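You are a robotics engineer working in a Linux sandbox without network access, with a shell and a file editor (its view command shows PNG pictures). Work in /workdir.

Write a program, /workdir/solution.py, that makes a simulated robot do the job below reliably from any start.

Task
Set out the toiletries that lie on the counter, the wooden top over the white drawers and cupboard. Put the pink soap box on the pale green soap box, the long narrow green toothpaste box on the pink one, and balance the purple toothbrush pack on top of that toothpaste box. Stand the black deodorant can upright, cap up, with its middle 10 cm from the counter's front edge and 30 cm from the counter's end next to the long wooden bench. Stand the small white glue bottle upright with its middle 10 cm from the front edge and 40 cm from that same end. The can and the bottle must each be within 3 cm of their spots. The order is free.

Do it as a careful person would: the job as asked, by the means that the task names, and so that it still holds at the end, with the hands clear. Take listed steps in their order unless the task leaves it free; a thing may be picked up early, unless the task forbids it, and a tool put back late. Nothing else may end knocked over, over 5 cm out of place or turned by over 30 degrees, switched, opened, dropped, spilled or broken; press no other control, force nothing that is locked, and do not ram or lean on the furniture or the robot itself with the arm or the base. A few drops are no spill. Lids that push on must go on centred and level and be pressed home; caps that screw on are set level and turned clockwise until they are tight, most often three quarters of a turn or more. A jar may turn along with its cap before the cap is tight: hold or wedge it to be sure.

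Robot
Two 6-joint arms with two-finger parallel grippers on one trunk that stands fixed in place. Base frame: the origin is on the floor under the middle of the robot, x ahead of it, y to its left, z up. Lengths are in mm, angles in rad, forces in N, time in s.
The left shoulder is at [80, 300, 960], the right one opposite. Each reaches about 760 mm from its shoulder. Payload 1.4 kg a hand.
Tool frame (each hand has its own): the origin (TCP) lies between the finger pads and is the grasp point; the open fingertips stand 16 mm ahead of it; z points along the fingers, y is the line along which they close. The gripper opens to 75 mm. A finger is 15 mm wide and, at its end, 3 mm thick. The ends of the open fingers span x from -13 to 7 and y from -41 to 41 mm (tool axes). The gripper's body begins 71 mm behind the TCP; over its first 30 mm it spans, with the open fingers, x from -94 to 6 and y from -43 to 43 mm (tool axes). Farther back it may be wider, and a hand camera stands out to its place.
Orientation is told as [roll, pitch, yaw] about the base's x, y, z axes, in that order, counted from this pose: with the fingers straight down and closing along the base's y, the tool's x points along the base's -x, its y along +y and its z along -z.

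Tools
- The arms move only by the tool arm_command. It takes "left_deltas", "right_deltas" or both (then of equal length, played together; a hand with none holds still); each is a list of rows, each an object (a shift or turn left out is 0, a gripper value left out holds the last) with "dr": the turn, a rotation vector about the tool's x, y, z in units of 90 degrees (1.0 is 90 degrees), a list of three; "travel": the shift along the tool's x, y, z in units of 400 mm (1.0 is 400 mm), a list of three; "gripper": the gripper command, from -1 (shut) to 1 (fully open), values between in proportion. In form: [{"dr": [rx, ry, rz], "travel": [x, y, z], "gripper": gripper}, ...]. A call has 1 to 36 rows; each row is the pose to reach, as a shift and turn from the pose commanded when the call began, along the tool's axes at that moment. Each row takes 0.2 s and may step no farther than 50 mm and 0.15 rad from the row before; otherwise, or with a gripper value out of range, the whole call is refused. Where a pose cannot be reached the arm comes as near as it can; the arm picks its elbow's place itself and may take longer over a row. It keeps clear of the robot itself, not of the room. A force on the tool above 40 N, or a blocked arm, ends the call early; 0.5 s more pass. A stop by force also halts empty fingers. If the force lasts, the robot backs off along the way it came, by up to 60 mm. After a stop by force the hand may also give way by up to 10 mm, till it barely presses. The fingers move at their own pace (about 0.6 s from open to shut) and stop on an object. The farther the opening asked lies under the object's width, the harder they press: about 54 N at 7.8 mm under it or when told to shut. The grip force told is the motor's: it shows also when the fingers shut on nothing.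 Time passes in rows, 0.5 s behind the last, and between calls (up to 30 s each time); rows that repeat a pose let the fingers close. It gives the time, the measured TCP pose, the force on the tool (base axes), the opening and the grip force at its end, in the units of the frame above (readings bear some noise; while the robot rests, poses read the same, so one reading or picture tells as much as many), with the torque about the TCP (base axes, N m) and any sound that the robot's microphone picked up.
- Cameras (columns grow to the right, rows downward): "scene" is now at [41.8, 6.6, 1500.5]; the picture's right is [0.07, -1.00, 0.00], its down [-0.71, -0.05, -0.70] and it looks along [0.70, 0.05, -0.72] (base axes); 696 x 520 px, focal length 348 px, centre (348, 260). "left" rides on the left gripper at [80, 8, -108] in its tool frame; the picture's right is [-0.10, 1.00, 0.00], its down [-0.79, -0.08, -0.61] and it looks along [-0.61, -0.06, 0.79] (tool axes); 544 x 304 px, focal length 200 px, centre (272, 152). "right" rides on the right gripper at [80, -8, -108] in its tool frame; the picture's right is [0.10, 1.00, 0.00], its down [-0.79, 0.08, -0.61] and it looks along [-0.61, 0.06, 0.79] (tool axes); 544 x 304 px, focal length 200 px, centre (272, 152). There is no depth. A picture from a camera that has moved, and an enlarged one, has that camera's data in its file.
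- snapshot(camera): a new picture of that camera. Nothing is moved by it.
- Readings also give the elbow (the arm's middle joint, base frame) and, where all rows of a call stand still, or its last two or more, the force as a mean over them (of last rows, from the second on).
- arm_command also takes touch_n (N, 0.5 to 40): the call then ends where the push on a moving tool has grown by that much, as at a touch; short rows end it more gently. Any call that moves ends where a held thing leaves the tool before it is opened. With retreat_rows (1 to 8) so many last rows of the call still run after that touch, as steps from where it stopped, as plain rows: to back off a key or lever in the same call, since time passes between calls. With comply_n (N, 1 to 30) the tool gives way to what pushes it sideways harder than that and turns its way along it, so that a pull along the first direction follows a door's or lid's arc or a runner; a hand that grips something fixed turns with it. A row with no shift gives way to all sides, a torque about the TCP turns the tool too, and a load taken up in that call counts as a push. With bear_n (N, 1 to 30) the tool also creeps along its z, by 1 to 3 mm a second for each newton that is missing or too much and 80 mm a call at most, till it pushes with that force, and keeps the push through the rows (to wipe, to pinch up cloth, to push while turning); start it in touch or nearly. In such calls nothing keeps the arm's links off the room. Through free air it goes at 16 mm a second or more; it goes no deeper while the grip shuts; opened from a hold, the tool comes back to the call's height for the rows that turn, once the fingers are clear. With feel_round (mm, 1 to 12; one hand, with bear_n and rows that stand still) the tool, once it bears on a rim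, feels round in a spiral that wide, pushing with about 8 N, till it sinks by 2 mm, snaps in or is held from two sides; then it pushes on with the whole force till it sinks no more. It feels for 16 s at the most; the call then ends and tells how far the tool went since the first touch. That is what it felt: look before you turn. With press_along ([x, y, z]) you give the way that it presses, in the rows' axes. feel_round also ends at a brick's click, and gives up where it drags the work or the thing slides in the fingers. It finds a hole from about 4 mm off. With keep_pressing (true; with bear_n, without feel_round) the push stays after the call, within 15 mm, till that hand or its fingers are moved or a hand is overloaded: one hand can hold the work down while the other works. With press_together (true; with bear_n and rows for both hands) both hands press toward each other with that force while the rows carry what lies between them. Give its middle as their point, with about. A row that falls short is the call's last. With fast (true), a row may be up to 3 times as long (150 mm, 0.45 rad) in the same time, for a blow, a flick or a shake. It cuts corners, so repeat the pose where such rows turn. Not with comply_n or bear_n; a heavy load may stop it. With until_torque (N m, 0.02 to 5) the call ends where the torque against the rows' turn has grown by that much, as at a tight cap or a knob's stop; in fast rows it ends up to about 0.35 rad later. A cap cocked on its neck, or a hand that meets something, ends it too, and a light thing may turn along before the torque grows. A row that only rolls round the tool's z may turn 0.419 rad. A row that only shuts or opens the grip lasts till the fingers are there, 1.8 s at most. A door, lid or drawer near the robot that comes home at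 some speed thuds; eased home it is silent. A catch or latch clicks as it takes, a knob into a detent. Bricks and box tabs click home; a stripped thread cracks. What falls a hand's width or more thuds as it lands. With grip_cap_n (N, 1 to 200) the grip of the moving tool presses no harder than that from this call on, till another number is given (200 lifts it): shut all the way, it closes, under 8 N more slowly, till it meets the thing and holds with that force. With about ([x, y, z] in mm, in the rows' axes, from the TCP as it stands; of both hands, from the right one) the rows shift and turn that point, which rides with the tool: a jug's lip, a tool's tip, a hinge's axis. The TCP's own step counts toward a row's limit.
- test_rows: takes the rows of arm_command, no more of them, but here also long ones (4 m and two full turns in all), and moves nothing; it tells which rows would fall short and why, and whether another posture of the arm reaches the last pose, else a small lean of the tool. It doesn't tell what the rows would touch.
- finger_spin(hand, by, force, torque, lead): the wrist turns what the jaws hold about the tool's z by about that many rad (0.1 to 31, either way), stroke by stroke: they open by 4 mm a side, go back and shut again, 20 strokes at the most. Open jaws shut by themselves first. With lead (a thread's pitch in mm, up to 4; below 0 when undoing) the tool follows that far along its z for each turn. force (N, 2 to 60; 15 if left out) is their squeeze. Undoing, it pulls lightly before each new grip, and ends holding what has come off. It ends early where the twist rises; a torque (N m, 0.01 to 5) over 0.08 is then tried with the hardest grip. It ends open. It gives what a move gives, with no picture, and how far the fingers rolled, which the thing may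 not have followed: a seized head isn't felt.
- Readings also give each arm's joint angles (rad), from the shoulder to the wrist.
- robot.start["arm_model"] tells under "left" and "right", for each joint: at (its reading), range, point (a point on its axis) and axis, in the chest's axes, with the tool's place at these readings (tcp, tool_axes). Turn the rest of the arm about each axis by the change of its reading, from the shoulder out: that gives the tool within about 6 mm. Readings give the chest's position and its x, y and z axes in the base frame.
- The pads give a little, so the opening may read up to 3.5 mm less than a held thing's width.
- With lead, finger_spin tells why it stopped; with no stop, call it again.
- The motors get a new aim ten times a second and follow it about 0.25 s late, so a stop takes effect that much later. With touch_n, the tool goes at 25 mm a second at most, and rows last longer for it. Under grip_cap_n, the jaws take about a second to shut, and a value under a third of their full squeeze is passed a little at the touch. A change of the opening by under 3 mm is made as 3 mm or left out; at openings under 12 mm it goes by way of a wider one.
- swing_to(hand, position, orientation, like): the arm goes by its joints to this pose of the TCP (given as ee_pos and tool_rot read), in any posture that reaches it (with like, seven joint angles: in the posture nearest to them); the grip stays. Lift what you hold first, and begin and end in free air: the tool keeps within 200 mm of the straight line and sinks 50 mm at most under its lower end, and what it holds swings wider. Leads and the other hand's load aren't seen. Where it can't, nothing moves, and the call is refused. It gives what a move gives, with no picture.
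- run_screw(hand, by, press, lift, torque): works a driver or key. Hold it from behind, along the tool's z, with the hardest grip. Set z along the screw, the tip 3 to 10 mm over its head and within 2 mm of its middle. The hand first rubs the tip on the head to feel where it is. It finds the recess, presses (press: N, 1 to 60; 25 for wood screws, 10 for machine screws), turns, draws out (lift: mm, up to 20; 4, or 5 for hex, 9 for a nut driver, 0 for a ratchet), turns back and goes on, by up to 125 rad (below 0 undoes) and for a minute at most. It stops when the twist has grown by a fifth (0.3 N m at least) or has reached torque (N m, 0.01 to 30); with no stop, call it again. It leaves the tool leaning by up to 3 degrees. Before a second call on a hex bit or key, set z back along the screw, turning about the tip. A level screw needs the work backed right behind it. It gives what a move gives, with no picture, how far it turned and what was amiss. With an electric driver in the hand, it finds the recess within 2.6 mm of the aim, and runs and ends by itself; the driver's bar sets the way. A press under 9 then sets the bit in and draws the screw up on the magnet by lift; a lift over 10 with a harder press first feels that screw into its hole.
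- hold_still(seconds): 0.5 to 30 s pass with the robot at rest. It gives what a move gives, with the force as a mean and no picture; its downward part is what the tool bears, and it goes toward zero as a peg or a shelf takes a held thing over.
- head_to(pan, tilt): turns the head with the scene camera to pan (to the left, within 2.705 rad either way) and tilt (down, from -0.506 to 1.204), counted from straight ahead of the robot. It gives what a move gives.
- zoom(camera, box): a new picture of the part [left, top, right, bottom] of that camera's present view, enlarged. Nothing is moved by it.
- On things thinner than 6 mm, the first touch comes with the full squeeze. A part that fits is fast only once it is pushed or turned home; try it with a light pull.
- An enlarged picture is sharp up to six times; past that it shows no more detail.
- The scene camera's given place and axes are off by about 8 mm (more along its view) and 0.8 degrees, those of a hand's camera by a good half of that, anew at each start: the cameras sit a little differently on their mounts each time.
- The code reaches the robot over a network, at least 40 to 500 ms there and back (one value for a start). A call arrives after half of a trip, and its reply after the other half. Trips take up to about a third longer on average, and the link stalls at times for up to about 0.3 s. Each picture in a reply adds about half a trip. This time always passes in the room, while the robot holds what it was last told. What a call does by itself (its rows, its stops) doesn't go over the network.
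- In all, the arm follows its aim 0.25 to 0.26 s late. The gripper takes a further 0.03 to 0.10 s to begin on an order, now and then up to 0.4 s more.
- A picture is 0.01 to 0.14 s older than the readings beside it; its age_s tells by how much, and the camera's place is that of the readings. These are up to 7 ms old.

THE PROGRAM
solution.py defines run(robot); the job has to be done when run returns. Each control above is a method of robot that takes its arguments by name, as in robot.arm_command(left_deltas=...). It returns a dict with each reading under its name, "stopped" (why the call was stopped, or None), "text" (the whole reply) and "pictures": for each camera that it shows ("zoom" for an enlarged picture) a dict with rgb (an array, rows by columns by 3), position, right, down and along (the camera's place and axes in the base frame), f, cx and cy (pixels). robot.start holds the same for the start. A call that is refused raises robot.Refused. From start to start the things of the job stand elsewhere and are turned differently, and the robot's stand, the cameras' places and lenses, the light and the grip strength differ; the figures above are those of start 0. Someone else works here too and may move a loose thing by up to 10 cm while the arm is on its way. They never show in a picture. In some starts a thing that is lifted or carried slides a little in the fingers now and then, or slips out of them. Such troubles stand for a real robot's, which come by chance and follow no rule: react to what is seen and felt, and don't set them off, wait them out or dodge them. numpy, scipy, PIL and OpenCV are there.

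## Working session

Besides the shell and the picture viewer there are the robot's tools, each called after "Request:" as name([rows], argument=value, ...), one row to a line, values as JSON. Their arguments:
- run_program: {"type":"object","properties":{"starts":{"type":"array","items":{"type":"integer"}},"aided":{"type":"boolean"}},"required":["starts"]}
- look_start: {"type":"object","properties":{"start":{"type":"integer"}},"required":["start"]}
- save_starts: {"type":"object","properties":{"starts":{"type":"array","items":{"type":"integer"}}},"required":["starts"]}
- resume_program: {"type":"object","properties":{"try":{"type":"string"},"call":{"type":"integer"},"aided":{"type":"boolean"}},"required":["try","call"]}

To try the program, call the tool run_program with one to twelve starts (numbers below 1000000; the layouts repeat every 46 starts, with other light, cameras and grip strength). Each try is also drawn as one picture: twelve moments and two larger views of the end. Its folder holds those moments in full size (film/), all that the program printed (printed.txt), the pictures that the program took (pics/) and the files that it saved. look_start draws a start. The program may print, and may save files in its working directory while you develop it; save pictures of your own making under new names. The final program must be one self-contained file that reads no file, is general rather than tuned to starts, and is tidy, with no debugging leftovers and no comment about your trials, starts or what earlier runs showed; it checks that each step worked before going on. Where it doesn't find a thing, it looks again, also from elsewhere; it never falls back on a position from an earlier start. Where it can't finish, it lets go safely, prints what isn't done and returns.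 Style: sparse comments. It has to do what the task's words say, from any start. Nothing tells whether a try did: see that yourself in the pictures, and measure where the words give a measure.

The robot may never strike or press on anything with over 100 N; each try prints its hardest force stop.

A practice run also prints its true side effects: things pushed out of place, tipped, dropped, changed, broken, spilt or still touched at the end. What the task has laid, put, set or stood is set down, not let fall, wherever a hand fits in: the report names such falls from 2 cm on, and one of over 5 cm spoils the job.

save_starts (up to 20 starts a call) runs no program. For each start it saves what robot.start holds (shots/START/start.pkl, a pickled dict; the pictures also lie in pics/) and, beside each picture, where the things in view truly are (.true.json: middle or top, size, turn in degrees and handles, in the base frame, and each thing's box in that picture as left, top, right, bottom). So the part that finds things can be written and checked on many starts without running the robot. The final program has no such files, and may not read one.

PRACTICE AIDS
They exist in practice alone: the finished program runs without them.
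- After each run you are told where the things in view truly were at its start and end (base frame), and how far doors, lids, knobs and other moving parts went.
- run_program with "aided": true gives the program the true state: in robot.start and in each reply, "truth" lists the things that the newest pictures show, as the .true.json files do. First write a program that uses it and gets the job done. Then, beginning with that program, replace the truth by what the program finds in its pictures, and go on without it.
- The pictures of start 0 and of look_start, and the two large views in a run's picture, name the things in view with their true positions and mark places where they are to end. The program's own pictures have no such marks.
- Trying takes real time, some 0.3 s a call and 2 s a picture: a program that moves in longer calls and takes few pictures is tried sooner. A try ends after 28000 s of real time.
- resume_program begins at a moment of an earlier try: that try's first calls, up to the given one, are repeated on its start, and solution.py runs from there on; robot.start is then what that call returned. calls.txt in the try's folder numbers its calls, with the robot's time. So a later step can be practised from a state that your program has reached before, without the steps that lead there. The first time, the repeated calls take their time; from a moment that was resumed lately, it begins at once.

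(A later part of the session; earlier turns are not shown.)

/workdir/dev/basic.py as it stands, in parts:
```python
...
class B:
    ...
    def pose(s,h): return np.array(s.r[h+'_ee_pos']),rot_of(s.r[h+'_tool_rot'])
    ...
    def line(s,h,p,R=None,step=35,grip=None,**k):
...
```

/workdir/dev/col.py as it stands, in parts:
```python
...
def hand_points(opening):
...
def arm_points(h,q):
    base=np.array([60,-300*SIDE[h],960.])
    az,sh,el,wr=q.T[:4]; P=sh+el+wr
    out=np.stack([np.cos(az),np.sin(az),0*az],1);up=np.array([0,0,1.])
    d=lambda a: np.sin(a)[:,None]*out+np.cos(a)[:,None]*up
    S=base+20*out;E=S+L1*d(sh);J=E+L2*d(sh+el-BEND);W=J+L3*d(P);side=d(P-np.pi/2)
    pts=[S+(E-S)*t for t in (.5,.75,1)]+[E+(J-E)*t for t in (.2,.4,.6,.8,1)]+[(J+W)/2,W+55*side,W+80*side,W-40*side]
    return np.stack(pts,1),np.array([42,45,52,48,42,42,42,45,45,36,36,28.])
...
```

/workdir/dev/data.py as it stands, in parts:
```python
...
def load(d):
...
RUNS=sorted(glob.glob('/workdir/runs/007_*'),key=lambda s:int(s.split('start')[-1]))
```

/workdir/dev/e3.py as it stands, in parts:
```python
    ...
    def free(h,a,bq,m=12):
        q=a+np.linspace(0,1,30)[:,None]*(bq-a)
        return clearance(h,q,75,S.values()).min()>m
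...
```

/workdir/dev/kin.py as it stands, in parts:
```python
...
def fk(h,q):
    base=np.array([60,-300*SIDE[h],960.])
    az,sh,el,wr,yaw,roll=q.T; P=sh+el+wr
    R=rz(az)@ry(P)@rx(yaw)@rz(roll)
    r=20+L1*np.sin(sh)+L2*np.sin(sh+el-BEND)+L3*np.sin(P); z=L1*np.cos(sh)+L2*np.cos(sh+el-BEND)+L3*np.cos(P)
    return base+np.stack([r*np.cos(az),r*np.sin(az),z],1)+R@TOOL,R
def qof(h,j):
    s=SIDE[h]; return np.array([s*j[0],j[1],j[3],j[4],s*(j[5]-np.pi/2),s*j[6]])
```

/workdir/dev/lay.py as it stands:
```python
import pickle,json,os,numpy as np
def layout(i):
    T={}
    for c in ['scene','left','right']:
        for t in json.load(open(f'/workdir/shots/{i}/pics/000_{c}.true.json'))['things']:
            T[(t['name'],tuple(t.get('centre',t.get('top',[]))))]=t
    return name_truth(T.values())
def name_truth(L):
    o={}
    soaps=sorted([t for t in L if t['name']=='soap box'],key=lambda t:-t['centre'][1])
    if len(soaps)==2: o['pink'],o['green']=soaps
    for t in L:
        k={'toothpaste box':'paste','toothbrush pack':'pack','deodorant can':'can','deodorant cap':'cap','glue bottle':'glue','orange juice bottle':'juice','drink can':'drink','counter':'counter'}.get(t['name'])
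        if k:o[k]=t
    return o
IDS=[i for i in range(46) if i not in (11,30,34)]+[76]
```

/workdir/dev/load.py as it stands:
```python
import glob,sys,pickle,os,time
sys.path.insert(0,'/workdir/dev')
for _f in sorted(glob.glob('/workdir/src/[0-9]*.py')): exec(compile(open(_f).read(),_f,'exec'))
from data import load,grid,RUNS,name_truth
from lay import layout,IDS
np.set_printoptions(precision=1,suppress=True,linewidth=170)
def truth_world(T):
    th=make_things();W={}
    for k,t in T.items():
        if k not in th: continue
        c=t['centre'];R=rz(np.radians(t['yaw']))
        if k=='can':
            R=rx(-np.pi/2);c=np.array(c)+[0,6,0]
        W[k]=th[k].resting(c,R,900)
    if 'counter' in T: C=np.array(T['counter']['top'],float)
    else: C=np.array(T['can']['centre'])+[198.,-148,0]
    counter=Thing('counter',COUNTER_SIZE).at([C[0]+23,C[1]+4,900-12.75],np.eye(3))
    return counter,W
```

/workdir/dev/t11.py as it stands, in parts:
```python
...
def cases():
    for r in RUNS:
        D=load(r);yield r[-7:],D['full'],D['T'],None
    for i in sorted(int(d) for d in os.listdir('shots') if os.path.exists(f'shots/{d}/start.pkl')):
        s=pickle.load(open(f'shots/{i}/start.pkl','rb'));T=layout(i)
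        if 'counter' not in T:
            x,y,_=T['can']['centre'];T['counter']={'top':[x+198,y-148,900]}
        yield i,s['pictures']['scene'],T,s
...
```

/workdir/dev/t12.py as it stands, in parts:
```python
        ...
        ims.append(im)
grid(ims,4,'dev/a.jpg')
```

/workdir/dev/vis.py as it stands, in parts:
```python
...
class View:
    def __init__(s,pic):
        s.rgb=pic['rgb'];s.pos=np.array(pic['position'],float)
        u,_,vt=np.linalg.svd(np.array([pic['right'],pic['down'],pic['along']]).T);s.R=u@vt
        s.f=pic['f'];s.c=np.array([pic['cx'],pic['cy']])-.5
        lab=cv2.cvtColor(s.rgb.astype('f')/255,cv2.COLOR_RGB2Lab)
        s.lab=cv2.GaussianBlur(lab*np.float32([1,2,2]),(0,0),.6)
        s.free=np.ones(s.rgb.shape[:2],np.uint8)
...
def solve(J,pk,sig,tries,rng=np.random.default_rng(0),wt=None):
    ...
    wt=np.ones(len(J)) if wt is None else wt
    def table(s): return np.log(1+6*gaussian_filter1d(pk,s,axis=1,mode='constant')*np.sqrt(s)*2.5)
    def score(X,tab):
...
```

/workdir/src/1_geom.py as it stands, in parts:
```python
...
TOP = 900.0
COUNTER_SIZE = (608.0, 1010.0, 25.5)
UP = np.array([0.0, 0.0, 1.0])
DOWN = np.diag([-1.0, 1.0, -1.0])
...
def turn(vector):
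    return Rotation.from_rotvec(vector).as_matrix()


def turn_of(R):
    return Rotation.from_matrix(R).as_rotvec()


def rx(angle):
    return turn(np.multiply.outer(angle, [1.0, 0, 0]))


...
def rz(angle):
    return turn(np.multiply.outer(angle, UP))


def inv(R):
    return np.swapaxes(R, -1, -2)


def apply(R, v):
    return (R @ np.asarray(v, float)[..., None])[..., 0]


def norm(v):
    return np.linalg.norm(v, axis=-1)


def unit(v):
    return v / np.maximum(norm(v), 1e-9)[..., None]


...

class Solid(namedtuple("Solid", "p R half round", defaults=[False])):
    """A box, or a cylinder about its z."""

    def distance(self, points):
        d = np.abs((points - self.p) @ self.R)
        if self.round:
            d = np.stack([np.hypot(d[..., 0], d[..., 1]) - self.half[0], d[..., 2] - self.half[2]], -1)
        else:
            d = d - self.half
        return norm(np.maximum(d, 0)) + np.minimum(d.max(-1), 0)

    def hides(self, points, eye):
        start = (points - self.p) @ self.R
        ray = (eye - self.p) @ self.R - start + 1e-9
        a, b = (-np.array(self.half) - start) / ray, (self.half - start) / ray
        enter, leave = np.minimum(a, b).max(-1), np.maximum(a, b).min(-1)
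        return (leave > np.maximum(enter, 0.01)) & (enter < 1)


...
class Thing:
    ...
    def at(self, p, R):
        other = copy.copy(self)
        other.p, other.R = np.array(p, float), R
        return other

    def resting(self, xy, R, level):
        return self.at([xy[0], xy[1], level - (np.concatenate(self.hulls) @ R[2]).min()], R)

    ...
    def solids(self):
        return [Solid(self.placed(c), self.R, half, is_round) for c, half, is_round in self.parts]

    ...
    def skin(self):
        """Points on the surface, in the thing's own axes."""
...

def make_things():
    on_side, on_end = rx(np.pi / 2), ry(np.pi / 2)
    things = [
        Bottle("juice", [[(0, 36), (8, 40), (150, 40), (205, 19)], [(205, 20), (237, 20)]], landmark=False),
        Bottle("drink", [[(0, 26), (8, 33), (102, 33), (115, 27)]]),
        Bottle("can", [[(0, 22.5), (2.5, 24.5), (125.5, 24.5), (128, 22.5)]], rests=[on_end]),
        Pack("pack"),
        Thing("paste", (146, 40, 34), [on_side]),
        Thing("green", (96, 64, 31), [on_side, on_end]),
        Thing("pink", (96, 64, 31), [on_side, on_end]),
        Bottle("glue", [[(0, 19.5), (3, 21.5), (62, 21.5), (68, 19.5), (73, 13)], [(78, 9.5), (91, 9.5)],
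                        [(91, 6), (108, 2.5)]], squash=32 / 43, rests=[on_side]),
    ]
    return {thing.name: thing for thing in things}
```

```bash
cd /workdir && python - <<'E'
s=open('src/1_geom.py').read()
s=s.replace('''class Solid(namedtuple("Solid", "p R half round", defaults=[False])):''','''class Pose(namedtuple("Pose", "p R")):
    """A place and axes, or an array of them."""

    def __mul__(self, other):
        return Pose(self.p + apply(self.R, other.p), self.R @ other.R)

    def inverse(self):
        return Pose(-apply(inv(self.R), self.p), inv(self.R))

    def pick(self, index):
        return Pose(self.p[index], self.R[index])

    def shifted(self, shift):
        return Pose(self.p + shift, self.R)

    def placed(self, points):
        return self.p[..., None, :] + points @ inv(self.R)


def twist(x, about):
    R = turn(x[3:])
    return Pose(about - R @ about + x[:3], R)


class Solid(namedtuple("Solid", "p R half round", defaults=[False])):''')
open('src/1_geom.py','w').write(s)
E
cat > src/2_vision.py <<'E'


# ------------------------------------------------------------------ vision

# Per component, in hundredths: weight, mean and spread of log(R/G), log(G/B), log(G), counted from the wood's.
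COLOURS = {
    "wood": [(80, 0, 1, -1, 2, 3, 7), (10, -5, -8, 1, 2, 4, 11), (10, 1, 3, -10, 4, 6, 30)],
    "pink": [(67, -8, -15, 29, 4, 3, 8), (20, 6, -4, -37, 4, 4, 16), (13, -6, -18, -1, 4, 6, 18)],
    "green": [(55, -24, 1, 32, 4, 4, 8), (26, -22, 11, -25, 6, 8, 18), (19, -20, -9, 24, 6, 6, 15)],
    "paste": [(48, -16, -5, 31, 3, 7, 9), (38, -13, 7, -10, 3, 8, 15), (14, -6, -1, -34, 5, 14, 28)],
    "pack": [(41, -11, -25, -23, 4, 10, 32), (34, -18, -30, -54, 4, 5, 14), (25, -2, -61, -80, 6, 11, 26)],
    "can": [(41, -13, -24, -80, 3, 4, 40), (35, 0, -25, -140, 6, 33, 41), (24, -9, -44, -73, 3, 9, 29)],
    "glue": [(53, -9, -13, -6, 3, 4, 12), (32, -13, -20, 23, 2, 3, 11), (15, -27, 20, -53, 11, 17, 25)],
    "juice": [(57, 19, 56, -2, 6, 11, 8), (28, 29, 70, -39, 4, 23, 9), (15, -7, -13, -1, 3, 3, 12)],
    "drink": [(25, -11, -19, -16, 2, 3, 8), (35, -13, -13, 2, 5, 10, 28), (40, -51, 30, -49, 11, 10, 16)],
}
RANDOM = np.random.default_rng(0)


def sample(image, uv):
    flat = uv.reshape(len(uv), -1, 2).astype(np.float32)
    values = cv2.remap(image, flat[..., 0], flat[..., 1], cv2.INTER_LINEAR, borderMode=cv2.BORDER_REPLICATE)
    return values.reshape(uv.shape[:-1] + image.shape[2:])


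def paint(image, uv, value):
    cv2.fillConvexPoly(image, cv2.convexHull(np.clip(uv, -5000, 5000).round().astype(np.int32)), value)


def disc(radius):
    return cv2.getStructuringElement(cv2.MORPH_ELLIPSE, (2 * radius + 1, 2 * radius + 1))


class View:
    """A picture with its camera's pose. 'free' marks the pixels that may be used."""

    def __init__(self, picture):
        rgb = picture["rgb"].astype(np.float32)
        axes = np.array([picture["right"], picture["down"], picture["along"]]).T
        self.pose = Pose(np.array(picture["position"], float), turn(turn_of(axes)))
        self.f, self.centre = picture["f"], np.array([picture["cx"], picture["cy"]]) - 0.5
        self.lab = cv2.GaussianBlur(cv2.cvtColor(rgb / 255, cv2.COLOR_RGB2Lab) * np.float32([1, 2, 2]), (0, 0), 0.6)
        self.tint = np.log(cv2.GaussianBlur(rgb, (0, 0), 0.6) + 6) @ np.float32([[1, 0, 0], [-1, 1, 1], [0, -1, 0]])
        self.free = np.ones(rgb.shape[:2], np.uint8)
        self.size = np.array(rgb.shape[1::-1])

    def depth(self, points):
        return (points - self.pose.p) @ self.pose.R[:, 2]

    def project(self, points):
        q = (points - self.pose.p) @ self.pose.R
        return self.centre + self.f * q[..., :2] / np.maximum(q[..., 2:], 1)

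    def on_level(self, uv, z):
        ray = self.pose.R @ np.append(uv - self.centre, self.f)
        return self.pose.p + ray * (z - self.pose.p[2]) / ray[2]

    def shows(self, points, others=()):
        uv = self.project(points)
        ok = (self.depth(points) > 25) & (uv > 3).all(-1) & (uv < self.size - 4).all(-1)
        u, v = np.clip(uv.round(), 0, self.size - 1).astype(int).T
        ok &= self.free[v, u].T > 0
        for thing in others:
            for solid in thing.solids():
                ok &= ~solid.hides(points, self.pose.p)
        return ok

    def cover(self, points, margin):
        mask = np.ones_like(self.free)
        paint(mask, self.project(points), 0)
        self.free &= cv2.erode(mask, disc(margin))

    def balance(self, counter):
        """Counts the colours from that of the counter's wood."""
        points = counter.grid(12).reshape(-1, 3)
        uv = self.project(points[self.shows(points)])
        if len(uv):
            self.tint -= np.median(sample(self.tint, uv), 0)

    def likeness(self, name):
        density = {}
        for key in (name, "wood"):
            parts = np.float32(COLOURS[key]) / 100
            density[key] = sum(part[0] / part[4:].prod() * np.exp(-0.5 * (((self.tint - part[1:4]) / part[4:]) ** 2).sum(-1))
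                               for part in parts)
        return density[name] / (density[name] + density["wood"] + 2)

    def outline(self, thing, others, step=6):
        """Evenly spread points on the thing's visible edges, with the edges' normals in the picture."""
        edges = thing.edges(self.pose.p)
        counts = 1 + (norm(edges[:, 1] - edges[:, 0]) / 1.5).astype(int)
        tangents = np.repeat((edges[:, 1] - edges[:, 0]) / counts[:, None], counts, 0)
        points = np.repeat(edges[:, 0], counts, 0) + tangents * np.concatenate([np.arange(n) + 0.5 for n in counts])[:, None]
        ok = self.shows(points, [other for other in others if other.name != thing.name])
        along = self.project(points[ok] + tangents[ok]) - self.project(points[ok])
        chosen = np.flatnonzero(np.diff(np.cumsum(norm(along)) // step))
        return points[ok][chosen], unit(along[chosen])[:, ::-1] * [1, -1]

    def peaks(self, points, normals, reach):
        """How clearly an edge runs at each offset along the normals."""
        offsets, along = np.arange(-reach - 2, reach + 3), np.arange(-3, 4, 1.5)
        uv = (self.project(points)[:, None, None] + offsets[:, None, None] * normals[:, None, None]
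              + along[:, None] * (normals[:, ::-1] * [1, -1])[:, None, None])
        colours = sample(self.lab, uv)
        slopes = (colours[:, 2:] - colours[:, :-2]) / 2
        strength = norm(slopes.mean(2)) ** 3 / (norm(slopes).mean(2) + 0.3) ** 2
        a, b, c = strength[:, :-2], strength[:, 1:-1], strength[:, 2:]
        weight = ((b > a) & (b >= c)) * b ** 2 / (b ** 2 + 9) * (sample(self.free, uv[:, 2:-2, 2]) > 0)
        fraction = np.clip(0.5 * (a - c) / np.minimum(a - 2 * b + c, -1e-6), -0.5, 0.5)
        peaks = weight * (1 - np.abs(fraction))
        peaks[:, 1:] += (weight * np.maximum(fraction, 0))[:, :-1]
        peaks[:, :-1] += (weight * np.maximum(-fraction, 0))[:, 1:]
        return peaks

    def support(self, thing, others=()):
        """The share of the thing's visible edges that the picture bears out, and their count."""
        points, normals = self.outline(thing, others)
        if not len(points):
            return 0.0, 0
        found = self.peaks(points, normals, 2) @ [0.3, 1, 1, 1, 0.3]
        return np.minimum(found / 0.35, 1).mean(), len(points)

    def stencil(self, thing, corner, size):
        """A kernel that averages the thing's silhouette, less the band round it."""
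        inside = np.zeros(size[::-1], np.uint8)
        for hull in thing.hulls:
            paint(inside, self.project(thing.placed(hull)) - corner, 1)
        band = cv2.dilate(inside, disc(5)) - cv2.dilate(inside, disc(1))
        return np.float32(inside / max(inside.sum(), 1) - 0.7 * band / max(band.sum(), 1))


def best_offset(J, peaks, now, tries):
    """The most likely parameters (unit prior), where J gives the edges' offsets per change from 'now'."""
    reach = peaks.shape[1] // 2

    def score(X, blur):
        table = np.log1p(15 * np.sqrt(blur) * gaussian_filter1d(peaks, blur, axis=1, mode="constant"))
        index = np.clip(np.round((X - now) @ J.T).astype(int) + reach, 0, 2 * reach)
        return 0.3 * table[np.arange(len(J)), index].sum(1) - 0.5 * (X ** 2).sum(1)

    blur = max(1.0, reach / 9)
    X = RANDOM.standard_normal((tries + 1, len(now)))
    X[0] = 0
    X = now + X * min(1.0, 0.6 * reach / np.sqrt((J ** 2).sum(1).mean()))
    X = X[np.argsort(-score(X, blur))[:12]]
    for width in np.geomspace(1.3 * blur, 0.8, 10):
        miss = np.arange(-reach, reach + 1) - ((X - now) @ J.T)[..., None]
        pull = peaks * np.exp(-0.5 * (miss / width) ** 2)
        total = pull.sum(2) + 1e-9
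        weight = 0.3 * total / (total + 0.15) / width ** 2
        H = J.T * weight[:, None] @ J + np.eye(len(now))
        X = X + np.linalg.solve(H, ((weight * (pull * miss).sum(2) / total) @ J - X)[..., None])[..., 0]
    best = np.argmax(score(X, 1.0))
    return X[best], np.linalg.inv(H[best])


def align(view, things, others, about, spread, stages):
    """The rigid motion that lays the things' edges on the picture's, with its parameters and their covariance.

    The columns of 'spread' are the likely motions (shift, turn about the point); stages lists (reach, tries).
    """
    x, covariance = np.zeros(spread.shape[1]), np.eye(spread.shape[1])
    for reach, tries in stages:
        motion = twist(spread @ x, about)
        moved = [thing.at(*(motion * thing)) for thing in things]
        blockers = [thing for thing in moved + list(others) if thing.name != "counter"]
        points, normals = map(np.concatenate, zip(*[view.outline(thing, blockers) for thing in moved]))
        if len(points) < 4:
            break
        nudges = spread[:3].T[:, None] + np.cross(spread[3:].T[:, None], points - motion.placed(about[None]))
        J = ((view.project(points + 1e-3 * nudges) - view.project(points)) * normals).sum(-1).T / 1e-3
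        x, covariance = best_offset(J, view.peaks(points, normals, reach), x, tries)
    return twist(spread @ x, about), x, covariance


def refit(view, thing, others, shift, yaw, reach, lift=0.0, tilt=0.0):
    spread = np.diag([shift, shift, lift, tilt, tilt, yaw])
    motion = align(view, [thing], others, thing.p, spread, [(reach, 40 * reach), (4, 0)])[0]
    return thing.at(*(motion * thing))


def find_counter(view):
    """The counter, with the camera's correction that makes it level at its known height."""
    cell = 8
    size = (np.array(COUNTER_SIZE[:2]) / cell).round().astype(int)
    wood = np.clip((view.tint[..., 0] + view.tint[..., 1] - 0.15) / 0.15, 0, 1) * (view.tint[..., 2] > 4)
    kernel = np.pad(np.ones(size, np.float32), 6, constant_values=-1.5)
    x, y = np.meshgrid(np.arange(-700, 701, cell), np.arange(-900, 901, cell), indexing="ij")
    plan = np.stack([x, y, 0 * x], -1)
    guesses = []
    for yaw in np.radians(np.arange(-24, 25, 3)):
        points = plan @ rz(yaw).T + [720, 0, TOP]
        match = cv2.matchTemplate(np.float32(sample(wood, view.project(points))), kernel, cv2.TM_CCORR)
        i, j = np.unravel_index(match.argmax(), match.shape) + np.array(kernel.shape) // 2
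        guesses.append((match.max(), yaw, points[i, j]))
    _, yaw, middle = max(guesses, key=lambda guess: guess[0])
    counter = Counter().resting(middle, rz(yaw), TOP - COUNTER_SIZE[2])
    spread = np.diag([15, 15, 10, 0.015, 0.015, 0.03])
    seen = align(view, [counter], [], counter.p, spread, [(20, 3000), (7, 200), (4, 0)])[0] * counter
    counter = counter.resting(seen.p, rz(np.arctan2(seen.R[1, 0], seen.R[0, 0])), TOP - COUNTER_SIZE[2])
    return counter, Pose(counter.p, counter.R) * seen.inverse()


def rating(view, thing, others, likeness):
    """How well edges and colours bear the thing out, from 0 to 1."""
    share, count = view.support(thing, others)
    points = thing.placed(0.8 * thing.skin())
    points = points[view.shows(points, [other for other in others if other.name != thing.name])]
    if count < 8 or not len(points):
        return 0.0
    return share * np.sqrt(sample(likeness, view.project(points)).mean())


def candidates(view, thing, counter, known, level=TOP):
    """Rated poses at which the thing may rest on that level."""
    likeness = view.likeness(thing.name) * view.free
    for other in known:
        for hull in other.hulls:
            paint(likeness, view.project(other.placed(hull)), 0.2)
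    found = []
    for rest in thing.rests:
        height = thing.resting((0, 0), rest, level).p[2]
        points = counter.grid(6) + UP * (height - TOP)
        heat = cv2.GaussianBlur(sample(likeness, view.project(points)) * view.shows(points), (0, 0), 3.5)
        for _ in range(3):
            i, j = np.unravel_index(heat.argmax(), heat.shape)
            if heat[i, j] < 0.2:
                break
            cv2.circle(heat, (int(j), int(i)), 11, 0, -1)
            uv, scale = view.project(points[i, j]), view.f / view.depth(points[i, j])
            half, slack = int(scale * norm(thing.half) * 1.3) + 8, int(scale * (15 + 0.7 * thing.half.max()))
            patch = cv2.getRectSubPix(likeness, (2 * (half + slack) + 1,) * 2, tuple(uv))
            guesses = []
            for yaw in np.arange(0, np.pi if thing.symmetry or rest[2, 2] < 0.5 else 0.1, 8 / thing.half.max()):
                kernel = view.stencil(thing.at(points[i, j], rz(yaw) @ rest), uv - half, (2 * half + 1,) * 2)
                _, best, _, where = cv2.minMaxLoc(cv2.matchTemplate(patch, kernel, cv2.TM_CCORR))
                guesses.append((best, yaw, view.on_level(uv + where - slack, height)))
            fill, yaw, p = max(guesses, key=lambda guess: guess[0])
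            guess = refit(view, thing.at(p, rz(yaw) @ rest), known, 5, 6 / thing.half.max(), 9)
            found.append((rating(view, guess, known, likeness) * np.sqrt(max(fill, 0)), guess))
    return found
E
cat >> src/1_geom.py <<'E'
E
python - <<'E'
s=open('/workdir/src/1_geom.py').read()
s=s.replace('''def make_things():''','''class Counter(Thing):
    """The slab of the counter: x runs to the wall and y to the bench."""

    def __init__(self):
        super().__init__("counter", COUNTER_SIZE)

    def grid(self, step, inset=0):
        x, y = [np.arange(inset - half, half - inset, step) for half in self.half[:2]]
        return self.placed(np.stack(np.meshgrid(x, y, self.half[2], indexing="ij"), -1)[:, :, 0])

    def spot(self, from_front, from_bench):
        return self.placed(self.half * [-1, 1, 1] + [from_front, -from_bench, 0])


def make_things():''')
open('/workdir/src/1_geom.py','w').write(s)
E
cat > dev/u1.py <<'E'
exec(open('/workdir/dev/load.py').read())
import t11,t5,kin
from multiprocessing import Pool
cv2.setNumThreads(1)
CS=list(t11.cases())
def one(i):
    name,pic,T,s=CS[i];v=View(pic);t0=time.time()
    if s:
        for h in ('left','right'):
            q=kin.qof(h,s[h+'_joint angles'])[None];p,R=kin.fk(h,q);H=t5.hand_points(75);A,ra=t5.arm_points(h,q)
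            P=np.r_[p+H[:,:3]@R[0].T,A[0]];r=np.r_[H[:,3],ra]+22
            for u,d,rr in zip(v.project(P),v.depth(P),r): cv2.circle(v.free,tuple(u.astype(int)),int(rr*v.f/d),0,-1)
    c,fix=find_counter(v);v.pose=fix*v.pose;v.balance(c)
    tc,W=truth_world(T);M=Pose(c.p,c.R)*Pose(tc.p,tc.R).inverse()
    out={};th=make_things()
    for k in th:
        if k not in W: continue
        t=W[k].at(*(M*W[k]));vis=v.shows(t.placed(t.skin())).mean()
        L=candidates(v,th[k],c,[])
        good=[(r,norm(g.p-t.p)) for r,g in L if norm(g.p-t.p)<12 and abs(g.p[2]-t.p[2])<2]
        bad=[r for r,g in L if not(norm(g.p-t.p)<12 and abs(g.p[2]-t.p[2])<2)]
        out[k]=(vis,*max(good,default=(0,0)),max(bad,default=0))
    return name,c.p-tc.p,np.degrees(turn_of(c.R)[2]),v.support(c),out,time.time()-t0
if __name__=='__main__':
    with Pool(2) as P: R=P.map(one,range(len(CS)))
    np.set_printoptions(precision=2)
    for name,d,y,sup,out,t in R[:8]: print(name,d.round(0),round(y,1),round(sup[0],2),round(t,1),' '.join(f'{k}:{o[1]:.2f}/{o[3]:.2f}({o[2]:.0f})' for k,o in out.items()))
    print('counter bad',[(n,d.round(0),round(y,1),round(s[0],2)) for n,d,y,s,o,t in R if norm(d)>25 or abs(y)>2.5])
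    for k in make_things():
        A=np.array([o[k] for n,d,y,s,o,t in R if k in o and o[k][0]>.9 and norm(d)<25]);N=[n for n,d,y,s,o,t in R if k in o and o[k][0]>.9 and norm(d)<25]
        print(k,len(A),'good',np.percentile(A[:,1],[0,10,50]),'err',np.percentile(A[:,2],[50,90,100]),'bad',np.percentile(A[:,3],[50,90,100]),[n for n,a in zip(N,A) if a[3]>=a[1]])
E
export OMP_NUM_THREADS=1 OPENBLAS_NUM_THREADS=1; time python dev/u1.py
```

```text
_start0 [-16.  -0.   0.] 0.6 0.97 2.3 juice:0.00/0.12(0) drink:0.00/0.16(0) can:0.90/0.36(1) pack:0.81/0.25(1) paste:0.86/0.89(1) green:0.95/0.60(1) pink:0.78/0.36(1) glue:0.00/0.49(0)
_start1 [ 6. -3.  0.] -0.6 0.98 2.3 juice:0.00/0.08(0) drink:0.00/0.21(0) can:0.88/0.28(0) pack:0.00/0.47(0) paste:0.75/0.74(0) green:0.93/0.70(0) pink:0.85/0.41(1) glue:0.00/0.51(0)
_start2 [-8. -3.  0.] -0.2 0.98 2.3 drink:0.00/0.22(0) can:0.86/0.33(0) pack:0.87/0.41(1) paste:0.93/0.84(1) green:0.97/0.49(0) pink:0.79/0.32(1) glue:0.00/0.40(0)
_start4 [ 12. -23.   0.] -1.0 0.98 2.1 can:0.87/0.35(1) pack:0.75/0.40(1) paste:0.82/0.79(1) green:0.97/0.48(0) pink:0.88/0.72(1) glue:0.00/0.55(0)
_start8 [8. 5. 0.] -0.0 0.97 2.2 juice:0.00/0.20(0) drink:0.00/0.20(0) can:0.84/0.30(1) pack:0.00/0.67(0) paste:0.81/0.78(1) green:0.89/0.53(1) pink:0.90/0.35(0) glue:0.00/0.45(0)
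start13 [-4.  0.  0.] -0.1 1.0 2.3 juice:0.00/0.19(0) drink:0.00/0.23(0) can:0.89/0.40(0) pack:0.00/0.54(0) paste:0.85/0.84(1) green:0.92/0.70(1) pink:0.81/0.38(1) glue:0.00/0.53(0)
start15 [ 16. -12.   0.] -0.2 0.98 2.2 juice:0.00/0.08(0) drink:0.00/0.20(0) can:0.86/0.16(1) pack:0.00/0.27(0) paste:0.00/0.47(0) green:0.94/0.69(0) pink:0.75/0.38(1) glue:0.00/0.46(0)
start18 [ 5. 18.  0.] 0.1 0.98 2.1 can:0.84/0.27(1) pack:0.71/0.47(2) paste:0.88/0.87(0) green:0.97/0.46(1) pink:0.85/0.36(1) glue:0.00/0.37(0)
counter bad [('_start4', array([ 12., -23.,   0.]), np.float64(-1.0), np.float64(0.98)), (4, array([ 14., -25.,   0.]), np.float64(-0.9), np.float64(0.98)), (8, array([128.,   3.,   0.]), np.float64(-10.2), np.float64(0.44)), (15, array([128., -17.,   0.]), np.float64(-5.0), np.float64(0.45)), (16, array([172., -12.,   0.]), np.float64(-10.1), np.float64(0.38)), (25, array([ 76., -25.,   0.]), np.float64(0.4), np.float64(0.77)), (32, array([-20., -18.,   0.]), np.float64(-0.4), np.float64(0.98)), (38, array([ -9., -24.,   0.]), np.float64(-0.1), np.float64(1.0)), (60, array([ 33., -12.,   0.]), np.float64(1.0), np.float64(0.89)), (61, array([25., -5.,  0.]), np.float64(-0.4), np.float64(0.91))]
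juice 5 good [0. 0. 0.] err [0. 0. 0.] bad [0.12 0.2  0.2 ] ['_start0', '_start1', '_start8', 'start13', 'start15']
drink 6 good [0. 0. 0.] err [0. 0. 0.] bad [0.2  0.22 0.23] ['_start0', '_start1', '_start2', '_start8', 'start13', 'start15']
can 11 good [0.8  0.83 0.86] err [0.61 1.   5.58] bad [0.3  0.36 0.4 ] []
pack 61 good [0.   0.   0.83] err [1.58 4.49 9.37] bad [0.36 0.58 0.75] ['_start1', '_start8', 'start13', 'start15', 13, 24, 33, 37, 67]
paste 22 good [0.   0.76 0.86] err [1.49 2.53 6.76] bad [0.86 0.91 0.92] ['_start0', 'start15', 0, 10, 12, 43, 46, 51]
green 53 good [0.84 0.92 0.96] err [1.03 2.96 6.41] bad [0.65 0.82 0.96] []
pink 64 good [0.75 0.8  0.86] err [ 1.72  4.26 11.71] bad [0.54 0.79 0.85] [65]
glue 57 good [0. 0. 0.] err [0. 0. 0.] bad [0.45 0.63 0.75] ['_start0', '_start1', '_start2', '_start8', 'start13', 'start15', 'start18', 0, 1, 2, 3, 5, 6, 7, 9, 12, 14, 17, 18, 19, 20, 21, 22, 23, 24, 26, 27, 28, 29, 31, 33, 35, 36, 37, 40, 41, 42, 43, 44, 45, 46, 47, 48, 49, 50, 51, 52, 53, 54, 55, 58, 63, 64, 65, 66, 67, 68]
real	1m13.940s
user	2m14.219s
sys	0m1.307s
```

```bash
cd /workdir && cat > dev/u2.py <<'E'
exec(open('/workdir/dev/load.py').read())
def drawthing(im,v,t,col=(255,0,0)):
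    for a,b in v.project(t.edges(v.pose.p)): cv2.line(im,tuple((a*16).astype(int)),tuple((b*16).astype(int)),col,1,16,4)
if __name__=='__main__':
    D=load(RUNS[1]);v=View(D['full']);c,fix=find_counter(v);v.pose=fix*v.pose;v.balance(c);th=make_things();ims=[]
    for k in ('juice','glue','pack','paste'):
        im=np.dstack([v.likeness(k)*255]*3).astype('u1')
        for r,g in candidates(v,th[k],c,[]): drawthing(im,v,g);print(k,round(r,2),g.p)
        ims.append(im[100:400])
    grid(ims,2,'dev/a.jpg')
E
python dev/u2.py
```

```text
juice 0.06 [ 917.3  636.8 1018.5]
juice 0.08 [ 907.3  628.7 1018.5]
juice 0.06 [ 917.6  637.  1018.5]
glue 0.28 [893.9 644.5 954. ]
glue 0.06 [1019.5  593.   954. ]
glue 0.06 [ 920.2 -387.5  954. ]
glue 0.36 [924.2 646.5 916. ]
glue 0.51 [478.9  77.  916. ]
glue 0.42 [671. 508. 916.]
pack 0.4 [360.   93.1 907.5]
pack 0.33 [509.2 330.3 907.5]
pack 0.47 [ 553.1 -365.7  907.5]
paste 0.33 [501.6 -99.3 917. ]
paste 0.75 [ 508.9 -308.9  917. ]
paste 0.26 [481.1  74.4 917. ]
paste 0.37 [ 480.6 -124.9  920. ]
paste 0.74 [ 506.  -305.8  920. ]
paste 0.22 [474.6  74.4 920. ]
```

View /workdir/dev/a.jpg

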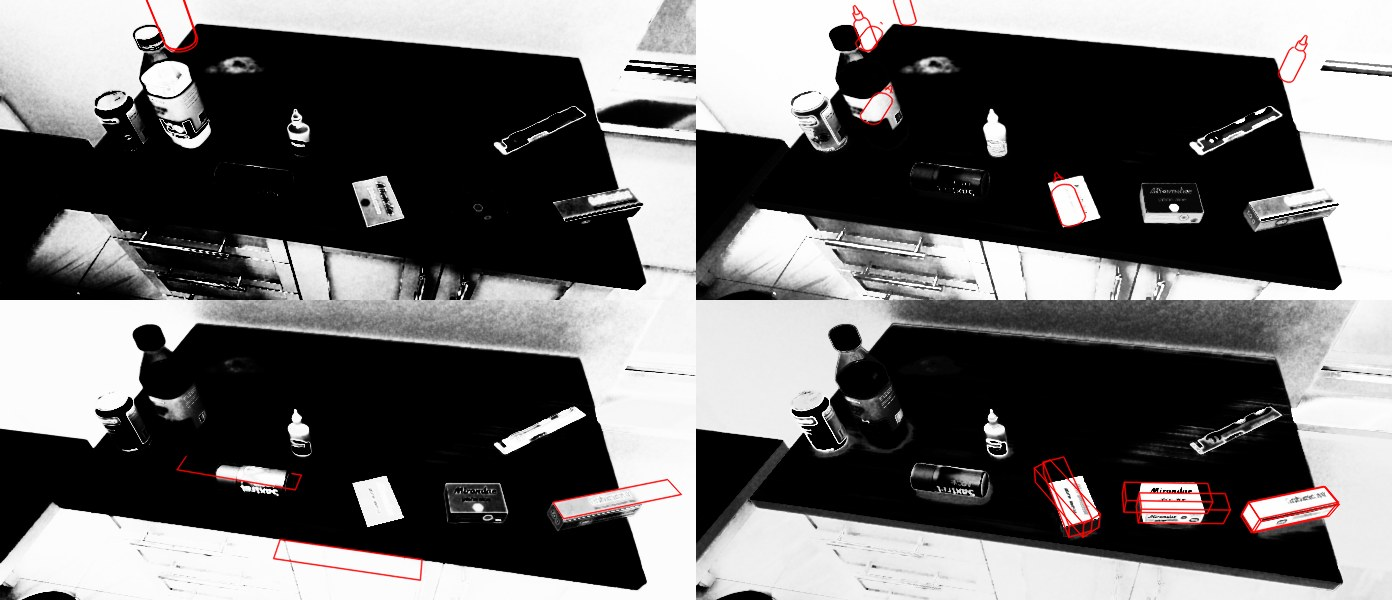

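```bash
cd /workdir && python - <<'E'
s=open('src/2_vision.py').read()
a=s.index('    def balance(self');b=s.index('    def outline(')
s=s[:a]+'''    def classify(self, counter):
        """Rates each pixel's likeness to each thing; beyond the counter, colours count for little."""
        points = counter.grid(12).reshape(-1, 3)
        uv = self.project(points[self.shows(points)])
        tint = self.tint - np.median(sample(self.tint, uv), 0) if len(uv) else self.tint
        density = {name: sum(c[0] / c[4:].prod() * np.exp(-0.5 * (((tint - c[1:4]) / c[4:]) ** 2).sum(-1))
                             for c in np.float32(table) / 100) for name, table in COLOURS.items()}
        rivals = density["wood"] + 0.1 * sum(density.values()) + 2
        cap = np.full(self.free.shape, 0.3, np.float32)
        paint(cap, self.project(points[self.depth(points) > 20]), 1)
        self.likeness = {name: np.minimum(own / (0.9 * own + rivals), cap) for name, own in density.items()}

'''+s[b:]
s=s.replace("view.likeness(thing.name) * view.free","view.likeness[thing.name] * view.free")
s=s.replace("        self.size = np.array(rgb.shape[1::-1])\n","        self.size = np.array(rgb.shape[1::-1])\n        self.likeness = {}\n")
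s=s.replace("found.append((rating(view, guess, known, likeness) * np.sqrt(max(fill, 0)), guess))","usual = 1.0 if rest is thing.rests[0] or thing.name == \"can\" else 0.85\n            found.append((usual * rating(view, guess, known, likeness) * np.sqrt(max(fill, 0)), guess))")
s=s.replace("        for _ in range(3):\n            i, j","        for _ in range(4):\n            i, j")
open('src/2_vision.py','w').write(s)
E
sed -i 's/v.balance(c)/v.classify(c)/' dev/u1.py dev/u2.py; sed -i 's/v.likeness(k)/v.likeness[k]/' dev/u2.py
sed -i 's/o\[k\]\[0\]>.9 and norm(d)<25/o[k][0]>.7 and norm(d)<30/g; s/R\[:8\]/R[:3]/; s/norm(d)>25 or/norm(d)>30 or/' dev/u1.py
export OMP_NUM_THREADS=1 OPENBLAS_NUM_THREADS=1; time python dev/u1.py; python -c "
exec(open('dev/load.py').read())
ims=[]
for i in (8,15,16,25):
    s=pickle.load(open(f'shots/{i}/start.pkl','rb'));v=View(s['pictures']['scene'])
    wood = np.clip((v.tint[..., 0] + v.tint[..., 1] - 0.15) / 0.15, 0, 1) * (v.tint[..., 2] > 4)
    ims+=[s['pictures']['scene']['rgb'],np.dstack([wood*255]*3).astype('u1')]
grid(ims,4,'dev/a.jpg',.5)"
```

```text
_start0 [-16.  -0.   0.] 0.6 0.97 2.7 juice:0.39/0.00(1) drink:0.00/0.23(0) can:0.84/0.17(1) pack:0.67/0.57(1) paste:0.77/0.67(1) green:0.92/0.51(1) pink:0.77/0.40(1) glue:0.81/0.68(3)
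_start1 [ 6. -3.  0.] -0.6 0.98 2.5 juice:0.42/0.00(0) drink:0.32/0.07(6) can:0.83/0.19(1) pack:0.71/0.19(1) paste:0.65/0.53(0) green:0.85/0.49(0) pink:0.72/0.36(1) glue:0.75/0.57(7)
_start2 [-8. -3.  0.] -0.2 0.98 2.7 drink:0.31/0.26(3) can:0.80/0.17(0) pack:0.78/0.20(1) paste:0.85/0.63(1) green:0.93/0.49(0) pink:0.78/0.33(1) glue:0.68/0.55(6)
counter bad [(8, array([119.,   6.,   0.]), np.float64(-11.7), np.float64(0.44)), (15, array([135., -19.,   0.]), np.float64(-3.5), np.float64(0.44)), (16, array([172., -12.,   0.]), np.float64(-10.3), np.float64(0.38)), (25, array([ 76., -25.,   0.]), np.float64(0.4), np.float64(0.76)), (47, array([34., -8.,  0.]), np.float64(0.5), np.float64(0.9)), (60, array([ 33., -13.,   0.]), np.float64(1.0), np.float64(0.89))]
juice 12 good [0.   0.   0.14] err [0.16 2.12 3.62] bad [0.18 0.23 0.24] [17, 33, 37, 41, 61, 65]
drink 7 good [0.   0.   0.27] err [2.79 5.72 5.78] bad [0.22 0.24 0.26] ['_start0', 'start15', 33]
can 23 good [0.   0.6  0.79] err [0.82 5.04 6.32] bad [0.19 0.37 0.72] [29, 61]
pack 67 good [0.   0.63 0.73] err [1.63 3.51 7.36] bad [0.2  0.64 0.69] [64]
paste 32 good [0.33 0.55 0.76] err [1.72 3.01 5.28] bad [0.63 0.7  0.72] []
green 64 good [0.61 0.83 0.91] err [1.22 3.09 5.09] bad [0.53 0.66 0.79] []
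pink 68 good [0.27 0.74 0.83] err [1.67 4.16 9.75] bad [0.5  0.66 0.7 ] []
glue 62 good [0.   0.67 0.74] err [ 3.33  6.82 11.02] bad [0.58 0.66 0.79] [43, 61]
real	1m16.351s
user	2m23.700s
sys	0m1.669s
```

View /workdir/dev/a.jpg

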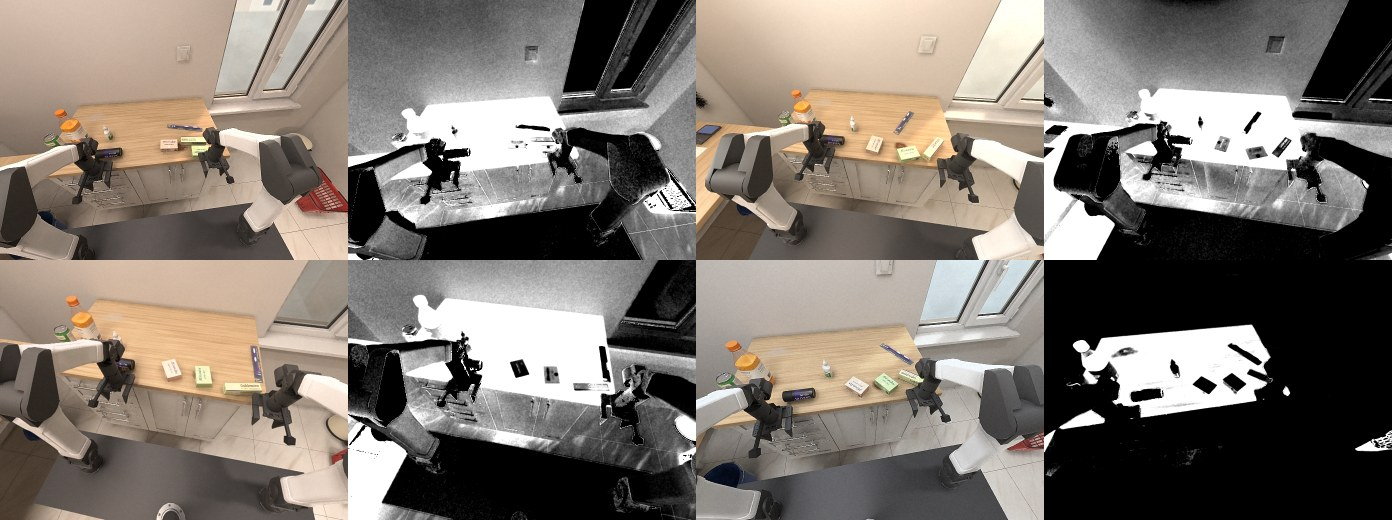

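```bash
cd /workdir && python - <<'E'
s=open('src/2_vision.py').read()
s=s.replace("""    wood = np.clip((view.tint[..., 0] + view.tint[..., 1] - 0.15) / 0.15, 0, 1) * (view.tint[..., 2] > 4)
    kernel = np.pad(np.ones(size, np.float32), 6, constant_values=-1.5)
""","""    warmth = view.tint[..., 0] + view.tint[..., 1]
    wood = np.clip(warmth - np.percentile(warmth, 35), 0, 0.3) * (view.tint[..., 2] > 4)
    kernel = np.pad(np.ones(size, np.float32), 8, constant_values=-2)
""")
s+='''

def overlap(a, b):
    points = a.placed(a.skin())
    return any(solid.distance(points).min() < -5 for solid in b.solids())


def find_things(view, counter, missing, known):
    """The missing things that the picture shows on the counter, the clearest first."""
    found = {}
    for least in (0.6, 0.4, 0.15):
        rated = [pair for thing in missing if thing.name not in found and (least > 0.3 or thing.name in BYSTANDERS)
                 for pair in candidates(view, thing, counter, [*known, *found.values()])]
        for value, thing in sorted(rated, key=lambda pair: -pair[0]):
            if value > least and thing.name not in found and not any(
                    overlap(thing, other) or overlap(other, thing) for other in [*known, *found.values()]):
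                found[thing.name] = thing
    return found
'''
open('src/2_vision.py','w').write(s)
s=open('src/1_geom.py').read()
s=s.replace("UP = np.array([0.0, 0.0, 1.0])","BYSTANDERS = (\"juice\", \"drink\")\nUP = np.array([0.0, 0.0, 1.0])",1)
open('src/1_geom.py','w').write(s)
E
cat > dev/u3.py <<'E'
exec(open('/workdir/dev/u2.py').read().split("if __name__")[0])
ims=[];prof=[]
for r in RUNS:
    D=load(r);v=View(D['full']);t0=time.time();c,fix=find_counter(v);v.pose=fix*v.pose;v.classify(c)
    tc,W=truth_world(D['T']);M=Pose(c.p,c.R)*Pose(tc.p,tc.R).inverse()
    F=find_things(v,c,list(make_things().values()),[])
    print(r[-7:],round(time.time()-t0,1),' '.join(f"{k}:{(F[k].p-(M*W[k]).p)[:2].round(0) if k in F and k in W else k in F}" for k in make_things()))
    z=View(D['near']['glue']);z.pose=fix*z.pose;im=D['near']['glue']['rgb'].copy();g=refit(z,F['glue'],[],4,.5,16)
    print('   glue',g.p-(M*W['glue']).p,np.degrees(turn_of(g.R)[2])%180,np.degrees(turn_of(W['glue'].R)[2])%180)
    drawthing(im,z,g);drawthing(im,z,W['glue'].at(*(M*W['glue'])),(0,0,255));ims.append(im[90:400,220:480])
    can=F['can'].at(F['can'].p,rx(-np.pi/2));zs=np.arange(-60,61,8)
    P=np.array([[24*np.cos(a),24*np.sin(a),z] for z in zs for a in np.arange(0,6.28,.15)]);Pw=can.placed(P);n=(P*[1,1,0])@can.R.T
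    ok=((unit(v.pose.p-Pw)*unit(n)).sum(1)>.3).reshape(len(zs),-1);b=sample(v.tint,v.project(Pw))[:,1].reshape(len(zs),-1)
    prof.append([b[i][ok[i]].mean() for i in range(len(zs))])
print(zs);print((np.array(prof)*100).astype(int));grid(ims,4,'dev/a.jpg')
E
python dev/u3.py
```

```text
_start0 3.1 juice:[-0.  1.] drink:[ 8. 12.] can:[-1.  0.] pack:[-1. -0.] paste:[-1. -0.] green:[-1.  0.] pink:[-1. -0.] glue:[2. 2.]
   glue [-0.1  0.6  0. ] 119.17097105102908 119.99999999999999
_start1 3.0 juice:[-0.  0.] drink:[3. 4.] can:[-0.  1.] pack:[-1. -1.] paste:[-0. -0.] green:[-0. -0.] pink:[-1. -0.] glue:[5. 3.]
   glue [0.5 0.5 0. ] 83.72561563532712 83.0
_start2 2.8 juice:True drink:[2. 2.] can:[ 0. -0.] pack:[-1. -0.] paste:[ 0. -1.] green:[-0. -0.] pink:[-1. -1.] glue:[5. 1.]
   glue [ 0.7 -0.2  0. ] 130.3402041040937 130.0
_start4 2.9 juice:True drink:True can:[0. 1.] pack:[-0. -0.] paste:[ 0. -0.] green:[0. 0.] pink:[1. 0.] glue:[3. 3.]
   glue [0.9 0.7 0. ] 166.546038447184 61.0
_start8 2.9 juice:[0. 1.] drink:[4. 4.] can:[-0.  1.] pack:[-1.  0.] paste:[-1.  0.] green:[-1. -0.] pink:[-0.  0.] glue:[5. 4.]
   glue [-0.6  0.3  0. ] 10.983771825517335 170.0
start13 3.7 juice:[0. 0.] drink:[1. 2.] can:[-0. -0.] pack:[-1. -1.] paste:[-1. -0.] green:[-0. -0.] pink:False glue:[2. 1.]
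   glue [-0.1  0.   0. ] 173.22573046675632 173.0
start15 3.4 juice:[-2. -1.] drink:[3. 5.] can:[0. 1.] pack:[-1. -1.] paste:[-1.  1.] green:[-0.  0.] pink:[-1.  1.] glue:[1. 1.]
   glue [0.1 0.7 0. ] 16.758213036479255 19.0
start18 2.8 juice:True drink:True can:[ 0. -0.] pack:[1. 0.] paste:[-0. -0.] green:[ 0. -1.] pink:[ 0. -0.] glue:[ 1. -0.]
   glue [ 1.  -0.3  0. ] 155.17652152826597 155.0
[-60 -52 -44 -36 -28 -20 -12  -4   4  12  20  28  36  44  52  60]
[[  7   1  -4  -5  -7 -15 -23 -35 -41 -35   5   3   3   3   3  13]
 [ 13   8   2   2   0  -9 -16 -28 -37 -27   9   8   8   8   8  19]
 [  6   0  -5  -6  -7 -15 -23 -33 -38 -31   3   1   0   1   1  10]
 [ 13   6   2   2   0  -9 -17 -28 -35 -27   8   8   7   8   8  18]
 [ 17  11   6   5   3  -5 -15 -26 -32 -23  15  11  10  12  12  25]
 [ 10   6   1   0   0 -10 -18 -32 -35 -27   8   7   6   7   7  16]
 [ 20  11   7   5   5  -3 -11 -23 -29 -24  15  14  13  14  14  26]
 [ 11   3   0   0  -2 -11 -17 -27 -31 -25   7   6   6   7   7  15]]
```

View /workdir/dev/a.jpg

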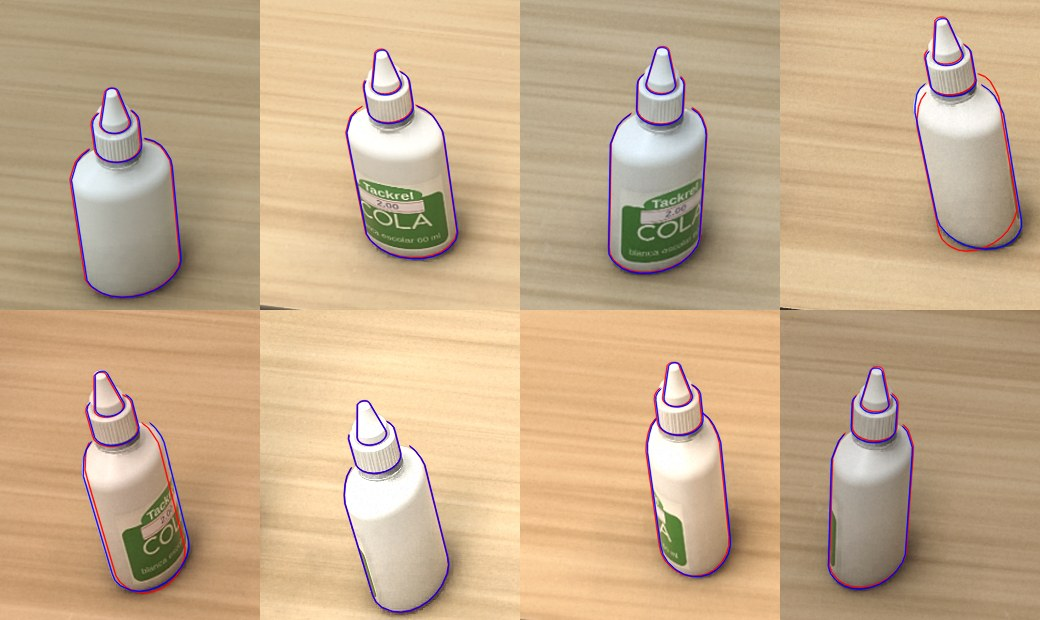

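```bash
cd /workdir && cat > dev/u4.py <<'E'
exec(open('/workdir/dev/u2.py').read().split("if __name__")[0])
D=load(RUNS[5]);v=View(D['full']);c,fix=find_counter(v);v.pose=fix*v.pose;v.classify(c);th=make_things()
tc,W=truth_world(D['T']);u=v.project(W['pink'].p+[30,20,15]).astype(int);print(D['full']['rgb'][u[1],u[0]],D['full']['rgb'][u[1]-60,u[0]])
im=np.dstack([v.likeness['pink']*255]*3).astype('u1')
for r,g in candidates(v,th['pink'],c,[]): drawthing(im,v,g);print(round(r,2),g.p)
grid([D['full']['rgb'][100:420],im[100:420]],2,'dev/a.jpg')
E
python dev/u4.py
```

```text
[255 255 236] [254 221 173]
0.23 [ 483.8 -349.7  915.5]
0.22 [584.4 457.2 915.5]
0.26 [422.9  64.5 915.5]
0.21 [ 483.2 -350.2  915.5]
0.2 [ 465.4 -328.5  932. ]
0.23 [570.  447.3 932. ]
0.14 [388.3  59.5 932. ]
0.22 [ 467.9 -329.7  932. ]
0.09 [ 470.6 -345.1  948. ]
0.2 [530.8 448.2 948. ]
0.16 [386.6  51.1 948. ]
0.09 [ 439.6 -321.1  948. ]
```

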